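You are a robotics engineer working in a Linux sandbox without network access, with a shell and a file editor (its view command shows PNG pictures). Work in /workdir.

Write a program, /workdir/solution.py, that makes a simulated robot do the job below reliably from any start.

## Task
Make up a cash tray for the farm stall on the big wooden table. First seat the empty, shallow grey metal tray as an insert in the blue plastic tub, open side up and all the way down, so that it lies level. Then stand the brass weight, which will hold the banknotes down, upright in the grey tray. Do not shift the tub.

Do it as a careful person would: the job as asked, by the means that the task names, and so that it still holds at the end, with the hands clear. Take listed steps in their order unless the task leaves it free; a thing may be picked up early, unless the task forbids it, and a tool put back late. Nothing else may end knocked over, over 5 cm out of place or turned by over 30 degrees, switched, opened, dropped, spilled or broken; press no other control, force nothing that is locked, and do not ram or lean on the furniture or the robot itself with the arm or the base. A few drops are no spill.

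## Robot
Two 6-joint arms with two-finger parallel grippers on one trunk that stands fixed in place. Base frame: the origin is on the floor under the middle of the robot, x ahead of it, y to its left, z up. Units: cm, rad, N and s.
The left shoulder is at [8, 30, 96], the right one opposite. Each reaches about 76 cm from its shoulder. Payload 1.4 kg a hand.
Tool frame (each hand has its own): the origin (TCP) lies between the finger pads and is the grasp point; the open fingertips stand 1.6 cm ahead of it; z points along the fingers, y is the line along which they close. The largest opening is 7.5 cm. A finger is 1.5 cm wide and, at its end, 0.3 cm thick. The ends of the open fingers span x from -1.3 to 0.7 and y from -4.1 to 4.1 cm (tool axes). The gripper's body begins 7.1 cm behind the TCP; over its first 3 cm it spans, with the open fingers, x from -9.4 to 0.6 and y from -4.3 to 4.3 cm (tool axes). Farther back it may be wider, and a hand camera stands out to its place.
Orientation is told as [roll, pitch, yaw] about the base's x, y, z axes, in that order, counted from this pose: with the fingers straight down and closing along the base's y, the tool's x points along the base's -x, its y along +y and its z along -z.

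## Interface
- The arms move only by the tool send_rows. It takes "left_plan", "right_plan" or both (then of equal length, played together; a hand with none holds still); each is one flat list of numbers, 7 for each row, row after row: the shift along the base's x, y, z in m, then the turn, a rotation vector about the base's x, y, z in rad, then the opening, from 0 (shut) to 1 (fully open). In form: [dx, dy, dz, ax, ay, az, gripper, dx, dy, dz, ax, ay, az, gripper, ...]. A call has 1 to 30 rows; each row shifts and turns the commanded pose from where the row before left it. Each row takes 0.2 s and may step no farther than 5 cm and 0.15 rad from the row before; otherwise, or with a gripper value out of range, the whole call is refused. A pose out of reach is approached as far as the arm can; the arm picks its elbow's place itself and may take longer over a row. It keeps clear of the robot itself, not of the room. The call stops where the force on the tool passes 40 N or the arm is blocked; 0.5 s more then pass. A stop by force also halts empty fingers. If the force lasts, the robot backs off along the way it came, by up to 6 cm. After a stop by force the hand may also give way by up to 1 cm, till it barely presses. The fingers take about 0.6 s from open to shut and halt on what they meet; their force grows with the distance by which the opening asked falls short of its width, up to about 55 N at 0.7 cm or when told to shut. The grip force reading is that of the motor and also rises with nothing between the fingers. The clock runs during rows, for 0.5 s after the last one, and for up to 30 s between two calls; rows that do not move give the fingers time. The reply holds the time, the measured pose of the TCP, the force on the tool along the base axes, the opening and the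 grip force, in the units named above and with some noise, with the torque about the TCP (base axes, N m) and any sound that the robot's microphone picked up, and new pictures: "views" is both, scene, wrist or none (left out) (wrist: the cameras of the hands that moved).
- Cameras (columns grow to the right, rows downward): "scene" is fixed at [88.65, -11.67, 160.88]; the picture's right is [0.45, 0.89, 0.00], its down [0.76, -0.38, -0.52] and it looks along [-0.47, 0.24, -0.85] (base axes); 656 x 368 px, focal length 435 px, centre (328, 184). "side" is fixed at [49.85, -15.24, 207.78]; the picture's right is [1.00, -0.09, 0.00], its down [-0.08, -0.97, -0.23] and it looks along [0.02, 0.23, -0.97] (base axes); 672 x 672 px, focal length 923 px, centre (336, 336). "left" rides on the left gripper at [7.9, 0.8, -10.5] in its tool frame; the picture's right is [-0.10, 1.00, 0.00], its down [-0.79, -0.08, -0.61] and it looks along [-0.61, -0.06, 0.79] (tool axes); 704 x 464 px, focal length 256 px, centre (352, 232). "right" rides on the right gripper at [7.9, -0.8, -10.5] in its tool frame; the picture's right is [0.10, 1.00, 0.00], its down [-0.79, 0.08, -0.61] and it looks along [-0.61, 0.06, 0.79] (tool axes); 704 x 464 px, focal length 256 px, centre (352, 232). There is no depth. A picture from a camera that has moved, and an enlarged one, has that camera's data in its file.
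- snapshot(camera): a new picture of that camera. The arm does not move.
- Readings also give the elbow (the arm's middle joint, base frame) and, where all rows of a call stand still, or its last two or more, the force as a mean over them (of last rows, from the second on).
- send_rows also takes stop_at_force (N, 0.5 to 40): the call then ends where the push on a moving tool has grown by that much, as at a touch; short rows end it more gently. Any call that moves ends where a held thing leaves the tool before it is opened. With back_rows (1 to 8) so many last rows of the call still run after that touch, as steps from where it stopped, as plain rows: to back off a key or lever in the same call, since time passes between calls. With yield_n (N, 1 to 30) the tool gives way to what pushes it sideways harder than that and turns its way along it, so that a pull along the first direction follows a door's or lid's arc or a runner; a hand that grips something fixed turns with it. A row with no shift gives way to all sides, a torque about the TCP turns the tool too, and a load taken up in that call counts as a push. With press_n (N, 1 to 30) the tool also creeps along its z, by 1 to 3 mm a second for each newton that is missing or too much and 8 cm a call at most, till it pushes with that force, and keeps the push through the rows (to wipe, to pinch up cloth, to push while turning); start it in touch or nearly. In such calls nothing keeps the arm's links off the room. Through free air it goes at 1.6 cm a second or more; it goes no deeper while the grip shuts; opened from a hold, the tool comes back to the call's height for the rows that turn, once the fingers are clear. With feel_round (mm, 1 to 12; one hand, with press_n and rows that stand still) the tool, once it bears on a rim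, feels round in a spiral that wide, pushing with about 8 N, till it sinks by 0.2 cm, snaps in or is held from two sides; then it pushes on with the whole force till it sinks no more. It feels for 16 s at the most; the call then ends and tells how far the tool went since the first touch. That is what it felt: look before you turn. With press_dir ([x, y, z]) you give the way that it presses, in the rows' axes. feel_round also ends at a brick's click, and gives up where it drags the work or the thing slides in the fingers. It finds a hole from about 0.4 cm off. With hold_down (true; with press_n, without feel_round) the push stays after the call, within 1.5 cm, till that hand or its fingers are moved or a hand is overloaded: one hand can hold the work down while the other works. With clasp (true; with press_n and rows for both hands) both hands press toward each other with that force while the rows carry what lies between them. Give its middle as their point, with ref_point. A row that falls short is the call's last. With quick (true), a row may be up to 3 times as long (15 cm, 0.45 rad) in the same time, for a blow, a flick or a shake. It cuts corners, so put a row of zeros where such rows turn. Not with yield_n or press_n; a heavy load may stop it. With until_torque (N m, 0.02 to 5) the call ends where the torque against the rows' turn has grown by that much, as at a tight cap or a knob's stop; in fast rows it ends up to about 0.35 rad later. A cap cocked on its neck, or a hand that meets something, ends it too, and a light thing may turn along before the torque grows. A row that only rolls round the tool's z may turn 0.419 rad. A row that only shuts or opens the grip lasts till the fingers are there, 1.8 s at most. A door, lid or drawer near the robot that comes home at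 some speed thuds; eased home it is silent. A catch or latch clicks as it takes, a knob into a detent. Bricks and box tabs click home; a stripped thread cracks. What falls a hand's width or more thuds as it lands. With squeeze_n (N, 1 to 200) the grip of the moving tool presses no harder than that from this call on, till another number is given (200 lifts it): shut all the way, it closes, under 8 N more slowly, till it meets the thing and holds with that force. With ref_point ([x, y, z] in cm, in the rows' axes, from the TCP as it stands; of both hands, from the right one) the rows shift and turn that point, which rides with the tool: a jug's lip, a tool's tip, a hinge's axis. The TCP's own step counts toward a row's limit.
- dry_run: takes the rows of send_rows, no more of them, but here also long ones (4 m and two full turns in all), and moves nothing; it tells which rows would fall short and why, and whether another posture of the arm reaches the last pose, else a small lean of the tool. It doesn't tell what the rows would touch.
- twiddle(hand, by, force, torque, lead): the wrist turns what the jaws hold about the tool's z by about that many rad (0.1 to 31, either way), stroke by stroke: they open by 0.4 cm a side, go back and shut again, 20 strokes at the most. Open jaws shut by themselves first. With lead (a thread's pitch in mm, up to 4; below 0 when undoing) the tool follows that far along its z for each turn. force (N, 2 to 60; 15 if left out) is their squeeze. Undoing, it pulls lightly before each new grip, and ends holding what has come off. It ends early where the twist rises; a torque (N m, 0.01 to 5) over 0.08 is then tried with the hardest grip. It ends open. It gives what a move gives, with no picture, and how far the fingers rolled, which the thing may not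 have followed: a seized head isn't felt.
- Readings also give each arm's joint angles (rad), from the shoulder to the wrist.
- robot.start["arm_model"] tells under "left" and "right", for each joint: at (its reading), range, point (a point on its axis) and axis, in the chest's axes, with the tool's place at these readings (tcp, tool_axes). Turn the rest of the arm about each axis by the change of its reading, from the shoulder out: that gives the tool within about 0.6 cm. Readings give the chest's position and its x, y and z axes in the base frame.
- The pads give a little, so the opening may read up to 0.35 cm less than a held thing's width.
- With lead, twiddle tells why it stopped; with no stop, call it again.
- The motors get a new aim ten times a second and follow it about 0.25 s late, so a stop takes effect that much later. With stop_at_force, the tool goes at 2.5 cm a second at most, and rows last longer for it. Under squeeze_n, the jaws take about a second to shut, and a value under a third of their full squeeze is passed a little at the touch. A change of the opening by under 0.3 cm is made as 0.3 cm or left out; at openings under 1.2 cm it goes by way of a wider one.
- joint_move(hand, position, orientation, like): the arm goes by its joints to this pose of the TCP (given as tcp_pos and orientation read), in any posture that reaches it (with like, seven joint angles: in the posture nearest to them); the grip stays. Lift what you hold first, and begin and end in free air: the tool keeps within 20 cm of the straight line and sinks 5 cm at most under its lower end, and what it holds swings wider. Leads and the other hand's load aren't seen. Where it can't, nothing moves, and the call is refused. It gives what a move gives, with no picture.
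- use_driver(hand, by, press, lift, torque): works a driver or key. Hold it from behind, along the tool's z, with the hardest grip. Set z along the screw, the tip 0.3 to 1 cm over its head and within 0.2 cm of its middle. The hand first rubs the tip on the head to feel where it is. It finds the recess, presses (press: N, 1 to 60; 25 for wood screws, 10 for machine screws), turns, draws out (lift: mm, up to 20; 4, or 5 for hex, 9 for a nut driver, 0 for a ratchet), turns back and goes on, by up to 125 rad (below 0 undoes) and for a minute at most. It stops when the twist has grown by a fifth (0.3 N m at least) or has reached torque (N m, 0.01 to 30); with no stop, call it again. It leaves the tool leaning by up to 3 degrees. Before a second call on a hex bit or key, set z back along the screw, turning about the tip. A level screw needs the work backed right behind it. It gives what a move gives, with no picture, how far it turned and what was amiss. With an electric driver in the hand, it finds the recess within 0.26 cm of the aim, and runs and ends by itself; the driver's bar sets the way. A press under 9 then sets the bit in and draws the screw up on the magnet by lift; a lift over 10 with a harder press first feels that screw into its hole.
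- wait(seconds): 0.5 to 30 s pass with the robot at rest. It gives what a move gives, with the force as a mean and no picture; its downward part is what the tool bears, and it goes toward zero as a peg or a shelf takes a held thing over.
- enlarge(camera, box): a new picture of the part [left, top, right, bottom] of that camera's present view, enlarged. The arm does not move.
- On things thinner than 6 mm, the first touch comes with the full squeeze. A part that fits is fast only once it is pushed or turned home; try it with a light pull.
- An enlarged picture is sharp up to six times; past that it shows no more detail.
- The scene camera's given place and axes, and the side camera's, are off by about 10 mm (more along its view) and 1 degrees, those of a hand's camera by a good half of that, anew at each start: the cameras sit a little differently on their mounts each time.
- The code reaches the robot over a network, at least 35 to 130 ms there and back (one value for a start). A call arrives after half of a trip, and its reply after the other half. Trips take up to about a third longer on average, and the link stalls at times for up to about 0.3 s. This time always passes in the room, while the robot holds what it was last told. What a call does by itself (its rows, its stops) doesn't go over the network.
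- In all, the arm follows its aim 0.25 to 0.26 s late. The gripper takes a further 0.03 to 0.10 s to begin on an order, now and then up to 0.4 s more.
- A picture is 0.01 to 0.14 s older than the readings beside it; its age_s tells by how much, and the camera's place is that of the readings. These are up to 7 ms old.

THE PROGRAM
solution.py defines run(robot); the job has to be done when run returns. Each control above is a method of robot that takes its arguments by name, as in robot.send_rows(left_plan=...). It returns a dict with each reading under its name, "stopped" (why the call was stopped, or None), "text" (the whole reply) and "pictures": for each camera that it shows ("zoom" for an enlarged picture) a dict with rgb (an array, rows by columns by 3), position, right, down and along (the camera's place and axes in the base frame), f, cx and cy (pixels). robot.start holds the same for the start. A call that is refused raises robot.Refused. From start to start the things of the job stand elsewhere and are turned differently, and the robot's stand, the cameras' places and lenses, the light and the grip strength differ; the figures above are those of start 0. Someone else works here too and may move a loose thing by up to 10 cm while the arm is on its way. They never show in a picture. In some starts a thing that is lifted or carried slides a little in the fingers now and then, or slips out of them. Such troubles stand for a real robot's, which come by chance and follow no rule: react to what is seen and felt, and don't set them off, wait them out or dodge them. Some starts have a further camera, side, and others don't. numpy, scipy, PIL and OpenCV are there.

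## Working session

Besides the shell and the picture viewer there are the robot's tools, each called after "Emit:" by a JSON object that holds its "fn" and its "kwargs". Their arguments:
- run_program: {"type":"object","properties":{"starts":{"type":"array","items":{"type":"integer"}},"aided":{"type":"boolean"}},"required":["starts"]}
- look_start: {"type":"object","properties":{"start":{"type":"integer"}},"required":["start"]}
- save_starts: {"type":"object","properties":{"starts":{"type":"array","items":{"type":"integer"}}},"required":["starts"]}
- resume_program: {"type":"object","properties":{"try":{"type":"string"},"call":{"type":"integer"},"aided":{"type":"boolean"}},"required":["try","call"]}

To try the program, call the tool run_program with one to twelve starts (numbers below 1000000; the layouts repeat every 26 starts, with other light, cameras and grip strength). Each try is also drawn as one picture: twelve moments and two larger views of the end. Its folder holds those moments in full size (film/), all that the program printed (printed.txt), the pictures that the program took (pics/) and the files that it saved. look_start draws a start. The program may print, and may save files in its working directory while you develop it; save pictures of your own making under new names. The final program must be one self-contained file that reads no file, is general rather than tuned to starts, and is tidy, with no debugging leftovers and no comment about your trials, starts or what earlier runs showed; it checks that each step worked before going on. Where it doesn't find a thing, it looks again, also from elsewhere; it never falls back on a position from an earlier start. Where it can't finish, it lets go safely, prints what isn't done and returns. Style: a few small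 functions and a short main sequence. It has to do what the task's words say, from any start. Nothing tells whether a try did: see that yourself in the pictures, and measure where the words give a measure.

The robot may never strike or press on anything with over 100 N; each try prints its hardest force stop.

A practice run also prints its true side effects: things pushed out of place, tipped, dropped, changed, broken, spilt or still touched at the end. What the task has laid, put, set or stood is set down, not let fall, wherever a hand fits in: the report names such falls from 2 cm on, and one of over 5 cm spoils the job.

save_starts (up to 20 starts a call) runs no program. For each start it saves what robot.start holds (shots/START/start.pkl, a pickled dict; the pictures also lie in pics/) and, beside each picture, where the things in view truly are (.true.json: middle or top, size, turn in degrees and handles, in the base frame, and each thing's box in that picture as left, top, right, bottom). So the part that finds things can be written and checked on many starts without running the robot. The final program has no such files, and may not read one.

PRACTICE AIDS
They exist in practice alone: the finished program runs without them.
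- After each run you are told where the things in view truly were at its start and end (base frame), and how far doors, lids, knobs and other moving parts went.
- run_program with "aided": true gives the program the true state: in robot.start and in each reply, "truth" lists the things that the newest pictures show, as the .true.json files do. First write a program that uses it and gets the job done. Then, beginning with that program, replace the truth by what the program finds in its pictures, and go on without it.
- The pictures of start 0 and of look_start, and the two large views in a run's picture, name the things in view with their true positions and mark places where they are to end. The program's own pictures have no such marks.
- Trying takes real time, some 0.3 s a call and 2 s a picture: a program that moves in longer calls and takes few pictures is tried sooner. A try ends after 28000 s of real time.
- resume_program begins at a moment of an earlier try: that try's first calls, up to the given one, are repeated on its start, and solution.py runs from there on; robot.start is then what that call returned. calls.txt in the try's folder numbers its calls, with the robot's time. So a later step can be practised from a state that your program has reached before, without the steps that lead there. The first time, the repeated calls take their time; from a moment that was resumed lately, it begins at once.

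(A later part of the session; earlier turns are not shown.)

```bash
cd /workdir; sed -n 640,1000p dev/core.py; cat dev/debug.py
```

```text
            self.bare = cv2.medianBlur(np.any(wooden + covered, axis=0).astype(np.uint8), 5)

    @staticmethod
    def covered(thing, margin):
        """The cells of GRID within the margin of a thing."""
        points = apply(np.linalg.inv(thing.pose), GRID) * [1, 1, 0] + (9 if thing.name in FLOOR else 1) * UP
        return depth_inside(thing.name, points) > -margin

    def calibrate(self):
        """Make the fixed cameras agree with each other and with things that stand on a level table."""
        things = list(self.things.values())
        views = [view for thing in things for view in self.fixed_views(thing.pose[:3, 3] + 2 * UP)]
        for camera in self.cameras.values():
            camera.sigma = FIXED_CAMERA
        for thing in things:
            thing.sigma = RESTING * [5, 5, 1, 1, 1, 1]
        refine(views, things, 16)
        for belief in things + list(self.cameras.values()):
            belief.sigma = RESTING if belief.name else FIRM

    def look(self, arm, name):
        """Correct a thing, its neighbours and the hand from new pictures, and check that none is far from its place."""
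        thing = self.things[name]
        if arm.held:
            thing.pose = arm.pose @ thing.grasp
        views = self.fixed_views(thing.pose[:3, 3] + UP) + [self.hand_view(arm)]
        before = {t: t.pose for t in self.things.values() if np.linalg.norm(gap(t.pose, thing.pose)[:2]) < 28}
        thing.parent = views[-1].carrier if arm.held else None
        support = refine(views, list(before), 20)
        for other, pose in before.items():
            sure, points = sureness(support, other, views)
            if points > 25 and sure < 0.42 or np.linalg.norm(gap(other.pose, pose)[:2]) > 1.5 and other is not arm.held:
                other.pose = pose
                if other is arm.held:
                    raise Trouble(f"the {name} is not seen in the fingers")
                if other is thing or other.name in FLOOR and np.linalg.norm(gap(pose, thing.pose)[:2]) < 8:
                    raise Moved(f"the {other.name} is not where it was")
        arm.learn(views[-1].carrier.pose)
        thing.grasp = np.linalg.inv(arm.pose) @ thing.pose

    def free_spots(self, name):
        """Poses on bare table, clear of its edge and of the other things, where a thing can be put down."""
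        taken = np.any([self.bare == 0] + [self.covered(t, 1.5) for t in self.things.values() if t.name != name], axis=0)
        front = min(apply(thing.pose, thing.parts[0])[:, 0].min() for thing in self.things.values()) + 3
        spots, handy = [], (abs(GRID[..., 1]) < 40) & (GRID[..., 0] > front) & (GRID[..., 0] < 66)
        for yaw in [0.0] if name == "weight" else np.arange(0, 180, 20) * DEG:
            free = handy & (cv2.filter2D(taken.astype(np.float32), -1, footprint(name, yaw, 1.5)) < 0.5)
            spots += [frame(point, turn(yaw * UP)) for point in GRID[::4, ::6][free[::4, ::6]]]
        return spots

    def in_place(self, name):
        """Whether a thing stands level on the floor of the one that it goes in."""
        holder = self.things[GOES_IN[name]]
        pose = np.linalg.inv(holder.pose) @ self.things[name].pose
        inside = depth_inside(holder.name, apply(pose, ring(*SHAPES[name][0][1]))).min() > -0.3
        return inside and abs(pose[2, 3] - FLOOR[holder.name]) < 0.45 and pose[2, 2] > np.cos(4 * DEG)


# ---------------------------------------------------------------- planning

# Grasps are tool poses in a thing's frame. Each may be used in several ways, as the thing's symmetry allows.
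Grasps = namedtuple("Grasps", "tools ways costs")
Plan = namedtuple("Plan", "arm take rest")


def ways_to_use(name, tool):
    """The weight may face anywhere. The tray may face either way, and be tipped up a little about the pinched wall."""
    if name == "weight":
        return [(frame(axes=turn(yaw * UP)), 0) for yaw in np.arange(0, 360, 12) * DEG]
    pivot = tool[:3, 3]
    hinge = np.cross(UP, tool[:3, 1]) * np.sign(pivot @ tool[:3, 1])
    return [(frame(axes=turn(end * UP)) @ frame(pivot, turn(hinge * tip * DEG)) @ frame(-pivot), (tip / 5) ** 2)
            for end in (0, np.pi) for tip in (0, 5, 10)]


def make_grasps(name, choices):
    uses = [ways_to_use(name, tool) for tool, _ in choices]
    return Grasps(np.array([tool for tool, _ in choices]), np.array([[way for way, _ in use] for use in uses]),
                  np.array([[cost + extra for _, extra in use] for use, (_, cost) in zip(uses, choices)]))


def wall_pinch(facing, half, side, lean, along):
    out, yaw = turn(facing * UP)[:, 0], facing - side * 90 * DEG
    height = FLOOR["tray"] + 0.15 + 1.6 * np.cos(lean) + 0.6 * np.sin(lean)
    return frame(half * out + along * tool_axes(yaw, 0)[:, 0] + height * UP, tool_axes(yaw, lean))


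GRASPS = {
    "tray": make_grasps("tray", [(wall_pinch(*wall, side, lean, along), 1.2 * lean ** 2 + 0.3 * along)
                                 for wall in ((0, 7.35), (90 * DEG, 5.35)) for side in (1, -1)
                                 for lean in np.arange(0, 46, 5) * DEG for along in (0, 2.5)]),
    "weight": make_grasps("weight", [(frame(height * UP, tool_axes(0, lean)), 0.8 * (lean - 20 * DEG) ** 2 + height - 2.4)
                                     for height in (2.4, 3.0) for lean in np.arange(15, 56, 5) * DEG]),
}


def opening_at(world, name, pose):
    """The fingers open less inside the tub."""
    tub = world.things["tub"].pose
    inside = depth_inside("tub", apply(np.linalg.inv(tub), pose[:3, 3] + 5 * UP))[0] > 0
    return JAWS[name].narrow if inside else JAWS[name].wide


def effort(world, arm, name, grasps, pose):
    """For each grasp, the least cost of taking or leaving a thing at this pose, and the way to do so."""
    tools = pose @ grasps.ways @ grasps.tools[:, None]
    margin = np.minimum(*(arm.margin(arm.as_read(raised(tools, height))) for height in (0, CARRY - pose[2, 3])))
    cost = np.where(margin > 0.4, grasps.costs + 0.3 * np.maximum(3.5 - margin, 0) ** 2 - 0.02 * np.minimum(margin, 10), np.inf)
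    points = apply(tools[margin > 0.4], hand_skin(opening_at(world, name, pose)))
    room = [distance_to(thing, points).min(1) for thing in world.things.values() if thing.name != name]
    room = np.min(room + [points[:, -14:, 2].min(1) - TABLE - 0.5], axis=0)
    cost[margin > 0.4] += np.where(room > 0.15, 0.25 / np.maximum(room, 0.15) ** 2, np.inf)
    return cost.min(1), grasps.ways[np.arange(len(cost)), cost.argmin(1)]


def goals(world, name):
    """Where in its holder a thing may end, with a cost for lying off the middle."""
    holder = world.things[GOES_IN[name]]
    if name == "tray":
        places = [(x, 0, 0) for x in (-0.7, 0.7)]
    else:
        places = [(x, y, 0.05 * x * x + 0.2 * y * y) for x in (-3, -1.5, 0, 1.5, 3) for y in (-1.2, 0, 1.2)]
    return [(holder.pose @ frame([x, y, FLOOR[holder.name]]), cost) for x, y, cost in places]


def stopovers(world, name, finish):
    """Spots on the table where a thing may be grasped anew, with the cost of going on from there."""
    return [(spot, 2.5 + min((effort(world, arm, name, GRASPS[name], spot)[0] + finish[arm]).min() for arm in world.arms))
            for spot in world.free_spots(name)]


def plan_move(world, name):
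    """The best next move for a thing, held or not: straight to its goal, or else to a stopover."""
    thing, ends = world.things[name], goals(world, name)
    finish = {arm: np.min([effort(world, arm, name, GRASPS[name], end)[0] + cost for end, cost in ends], axis=0)
              for arm in world.arms}
    if world.busy:
        grasps = make_grasps(name, [(np.linalg.inv(thing.grasp), 0)])
        takes = {world.busy: (np.zeros(1), np.eye(4)[None])}
    else:
        grasps = GRASPS[name]
        takes = {arm: effort(world, arm, name, grasps, thing.pose) for arm in world.arms}

    def options(targets):
        for (arm, (taking, takes_by)), (target, cost) in itertools.product(takes.items(), targets):
            leaving, leaves_by = effort(world, arm, name, grasps, target)
            i = (taking + leaving).argmin()
            rest = np.linalg.inv(world.things[GOES_IN[name]].pose) @ target @ leaves_by[i]
            yield taking[i] + leaving[i] + cost, Plan(arm, takes_by[i] @ grasps.tools[i], rest)

    best = min(options(ends), key=itemgetter(0))
    if best[0] > min(costs.min() for costs in finish.values()) + 4:
        best = min([best, *options(stopovers(world, name, finish))], key=itemgetter(0))
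    if best[0] == np.inf:
        raise Trouble(f"no grasp brings the {name} to its place")
    return best[1]


# ---------------------------------------------------------------- the job

def pick(world, name, plan):
    """Come down on a thing in stages, grip it and lift it level."""
    arm, thing = plan.arm, world.things[name]
    for other in world.arms:
        if other is not arm:
            other.park()
    arm.opening = opening_at(world, name, thing.pose)
    arm.travel(raised(thing.pose @ plan.take, HOVER[name][0]))
    for height in HOVER[name][1:] + (0, 0):
        world.look(arm, name)
        arm.move(raised(thing.pose @ plan.take, height))
    if np.linalg.norm(gap(arm.pose, thing.pose @ plan.take)[:3]) > 0.9:
        raise Trouble(f"the fingers did not get down to the {name}")
    arm.grip(0)
    if not JAWS[name].least < arm.width < JAWS[name].most:
        raise Trouble(f"the fingers missed the {name}")
    arm.held, arm.origin, start = thing, thing.pose, arm.pose
    thing.sigma, thing.grasp = HELD[name], np.linalg.inv(start) @ thing.pose
    arm.move(raised(start, 1.0), rounds=6)
    arm.move(raised(start, 3.5))
    world.look(arm, name)
    arm.carry(raised(arm.origin, CARRY - arm.origin[2, 3]))
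    world.look(arm, name)


def put(world, name, plan):
    """Bring the held thing in line over its place, lower it in stages and let go."""
    arm, thing, holder = plan.arm, world.things[name], world.things[GOES_IN[name]]
    for height in (CARRY - (holder.pose @ plan.rest)[2, 3], 5.6, 3.0, 1.2):
        for _ in range(4):
            arm.carry(raised(holder.pose @ plan.rest, height), pace=2.0 if height > 6 else 1.0)
            world.look(arm, name)
            miss = apply(thing.pose, thing.parts[0]) - apply(raised(holder.pose @ plan.rest, height), thing.parts[0])
            if np.linalg.norm(miss[:, :2], axis=1).max() < 0.35 + 0.1 * height and abs(miss[:, 2]).max() < 0.5 + 0.1 * height:
                break
        else:
            raise Trouble(f"the {name} does not come in line with its place")
    arm.set_down(holder.pose @ plan.rest, opening_at(world, name, thing.pose))
    world.look(arm, name)
    world.level(name)


def put_back(world):
    arm = world.busy
    if arm:
        arm.carry_back()
        arm.set_down(arm.origin, opening_at(world, arm.held.name, arm.origin))


def recover(world, mishap):
    """Get back to a known state. A held thing is put back, unless only its holder has moved."""
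    print(f"{mishap}; looking again")
    if world.busy and isinstance(mishap, Moved):
        world.busy.carry_back()
    else:
        put_back(world)
    world.take_stock()


def bring(world, name):
    """Get a thing into its holder, in as many moves and attempts as it takes."""
    mishap = None
    for _ in range(12):
        try:
            if mishap:
                recover(world, mishap)
            if not world.busy:
                if world.in_place(name) and not isinstance(mishap, Dropped):
                    return
                pick(world, name, plan_move(world, name))
            put(world, name, plan_move(world, name))
            mishap = None
        except Trouble as trouble:
            mishap = trouble
    raise Trouble(f"the {name} could not be set in the {GOES_IN[name]} ({mishap})")


def run(robot):
    world = World(robot)
    try:
        world.take_stock()
        world.calibrate()
        for arm in world.arms:
            world.acquaint(arm)
        bring(world, "tray")
        bring(world, "weight")
        print("done")
    except Trouble as trouble:
        print(f"not done: {trouble}")
        put_back(world)
    for arm in world.arms:
        arm.park()


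# ================================================================ practice wrapper
import pickle, time, copy, traceback
_F=open('out.txt','w')
def OUT(*a): print(*a,file=_F,flush=True)
_NAMES={'tray':('nut catch tray',1.0,90),'weight':('500 gram weight',2.95,0),'tub':('blue tray',0.4,0)}
_LOG=[]; _LOOKS=[]; _TRUE={}; _CLOCK=[0]
def _pack(r):
    r=dict(r)
    if r.get('pictures'): r['pictures']={k:dict(p,rgb=cv2.imencode('.png',np.ascontiguousarray(p['rgb']))[1]) for k,p in r['pictures'].items()}
    return r
class _Rec:
    def __init__(s,robot): s.robot=robot; s.start=robot.start; s.Refused=robot.Refused; s.note(s.start)
    def note(s,r):
        for t in r.get('truth') or []: _TRUE[t['name']]=t
        if 'clock' in r: _CLOCK[0]=r['clock']
    def __getattr__(s,k):
        def f(**kw):
            r=getattr(s.robot,k)(**kw); _LOG.append((k,kw,_pack(r))); s.note(r)
            if r.get('stopped'): OUT('   STOPPED',r['stopped'])
            return r
        return f
def _v(x,n=2): return '['+' '.join(f'{v:.{n}f}' for v in x)+']'
def _g(a,b):
    g=gap(a,b); return _v(g[:3])+_v(g[3:]/DEG,1)
def _th(t):
    s=f'{t.name} {_v(t.pose[:3,3])} yaw {np.degrees(np.arctan2(t.pose[1,0],t.pose[0,0])):.1f} tilt {np.degrees(np.arccos(min(1,t.pose[2,2]))):.1f}'
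    k,h,dy=_NAMES[t.name]
    if k in _TRUE:
        T=_TRUE[k]; c=np.array(T.get('centre',T.get('top')))
        s+=f" | err {_v(t.pose[:3,3]+h*t.pose[:3,2]-c)} yaw {(np.degrees(np.arctan2(t.pose[1,0],t.pose[0,0]))-T['yaw']-dy+90)%180-90:.1f} T tilt {T.get('tilt')}"
    return s
def _state(w):
    return dict(things={n:dict(pose=t.pose,sigma=t.sigma,grasp=t.grasp) for n,t in w.things.items()},cams={n:c.pose for n,c in w.cameras.items()},
        arms=[{k:(v.name if k=='held' and v else v) for k,v in a.__dict__.items() if k!='robot'} for a in w.arms])
_last={}
_refine=refine
def refine(views,things,tries):
    s=_refine(views,things,tries); _last.update(views=views,things=things,support=s,poses={t:t.pose for t in things}); return s
def _overlay(name):
    ims=[]
    pics=[p for k,kw,r in _LOG[-8:] for p in (r.get('pictures') or {}).values()][-len(_last['views']):]
    for v,p in zip(_last['views'],pics):
        im=cv2.imdecode(p['rgb'],1).copy()
        if im.shape[:2]!=v.free.shape: continue
        im[v.free==0]=im[v.free==0]//3*2
        for t in _last['things']:
            keep=t.pose; t.pose=_last['poses'][t]; pts=outline(v,t,_last['things'])[0]
            if len(pts):
                for q in v.project(apply(t.pose,pts))[0]: cv2.circle(im,(int(q[0]*4),int(q[1]*4)),5,(255,0,255) if t.name!='tub' else (255,255,0),-1,cv2.LINE_AA,2)
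            t.pose=keep
        ims.append(cv2.resize(im,(im.shape[1]*464//im.shape[0],464),interpolation=cv2.INTER_AREA))
    if ims: cv2.imwrite(name,np.hstack(ims)[...,::-1],[cv2.IMWRITE_JPEG_QUALITY,88])
def _sure():
    return ' '.join(f"{t.name}:"+'/'.join(f"{sureness(_last['support'],t,[v])[0]:.2f}" for v in _last['views']) for t in _last['things'])
_look=World.look
def _look2(w,arm,name,*a,**k):
    n=len(_LOOKS); _LOOKS.append((len(_LOG),_state(w),arm.name,name,a,k)); before=arm.pose; t0=time.process_time()
    try: return _look(w,arm,name,*a,**k)
    finally:
        OUT(f' LOOK {n} call {len(_LOG)} t={_CLOCK[0]} cpu {time.process_time()-t0:.1f} {arm.name} {_sure()} hand+{_g(arm.pose,before)} w={arm.width}')
        for t in _last['things']:
            if t.name==name or t.name==GOES_IN[name]: OUT('     ',_th(t))
        if arm.held: OUT('      grasp',_g(np.linalg.inv(arm.held.grasp),_last.get('take',np.eye(4))))
        _overlay(f'look{n:02d}.jpg')
World.look=_look2
_survey=World.survey
def _survey2(w,arm,y):
    r=_survey(w,arm,y); OUT(f' SURVEY {arm.name} {y} mount {_g(arm.mount,arm.given_mount)} hand {_g(arm.pose,arm.read)} {_sure()}'); _overlay(f'survey_{arm.name}_{len(_LOG)}.jpg'); return r
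World.survey=_survey2
_find=World.find
def _find2(w,name,v):
    _find(w,name,v); OUT('FIND call',len(_LOG),_th(w.things[name]))
World.find=_find2
_cal=World.calibrate
def _cal2(w):
    _cal(w); OUT('CAL',_sure())
    for t in w.things.values(): OUT('     ',_th(t))
World.calibrate=_cal2
_move=Arm.move
def _move2(a,pose,*x,**k):
    n=len(_LOG); _move(a,pose,*x,**k)
    OUT(f'   move {a.name} z={pose[2,3]:.1f} calls {len(_LOG)-n} err {_g(a.pose,pose)} lead {_g(a.aim,a.read)} m {a.margin(a.aim):.1f}')
Arm.move=_move2
_grip=Arm.grip
def _grip2(a,o):
    p=a.pose; _grip(a,o); OUT(f'   grip {o} -> {a.width} drift {_g(a.pose,p)} at z={a.pose[2,3]:.2f}')
Arm.grip=_grip2
_plan=plan_move
def plan_move(w,name):
    t0=time.process_time(); p=_plan(w,name); _last['take']=p.take if not w.busy else _last.get('take')
    a=p.arm; d=lambda T:f"r={a.polar(T)[1]:.1f} yaw,lean,tilt={_v(a.polar(T)[3:]/DEG,0)} m={a.margin(a.as_read(T)):.1f}"
    rest=w.things[GOES_IN[name]].pose@p.rest
    OUT(f'PLAN {name} call {len(_LOG)} {a.name} tcp {_v(p.take[:3,3],1)} {d(w.things[name].pose@p.take)} -> rest {_v(p.rest[:3,3],1)} tip {np.degrees(np.arccos(min(1,p.rest[2,2]))):.0f} cpu {time.process_time()-t0:.1f}'+(' '+d(rest@p.take) if w.busy else ''))
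    return p
_print=print
def print(*a,**k):
    _print(*a,**k)
    if 'file' not in k: OUT('PRINT',*a)
_run=run
def run(robot):
    try: _run(_Rec(robot))
    except Exception: OUT(traceback.format_exc()); raise
    finally:
        OUT('END clock',_CLOCK[0],'calls',len(_LOG)); pickle.dump((_pack(robot.start),_LOG,_LOOKS),open('log.pkl','wb'))
```

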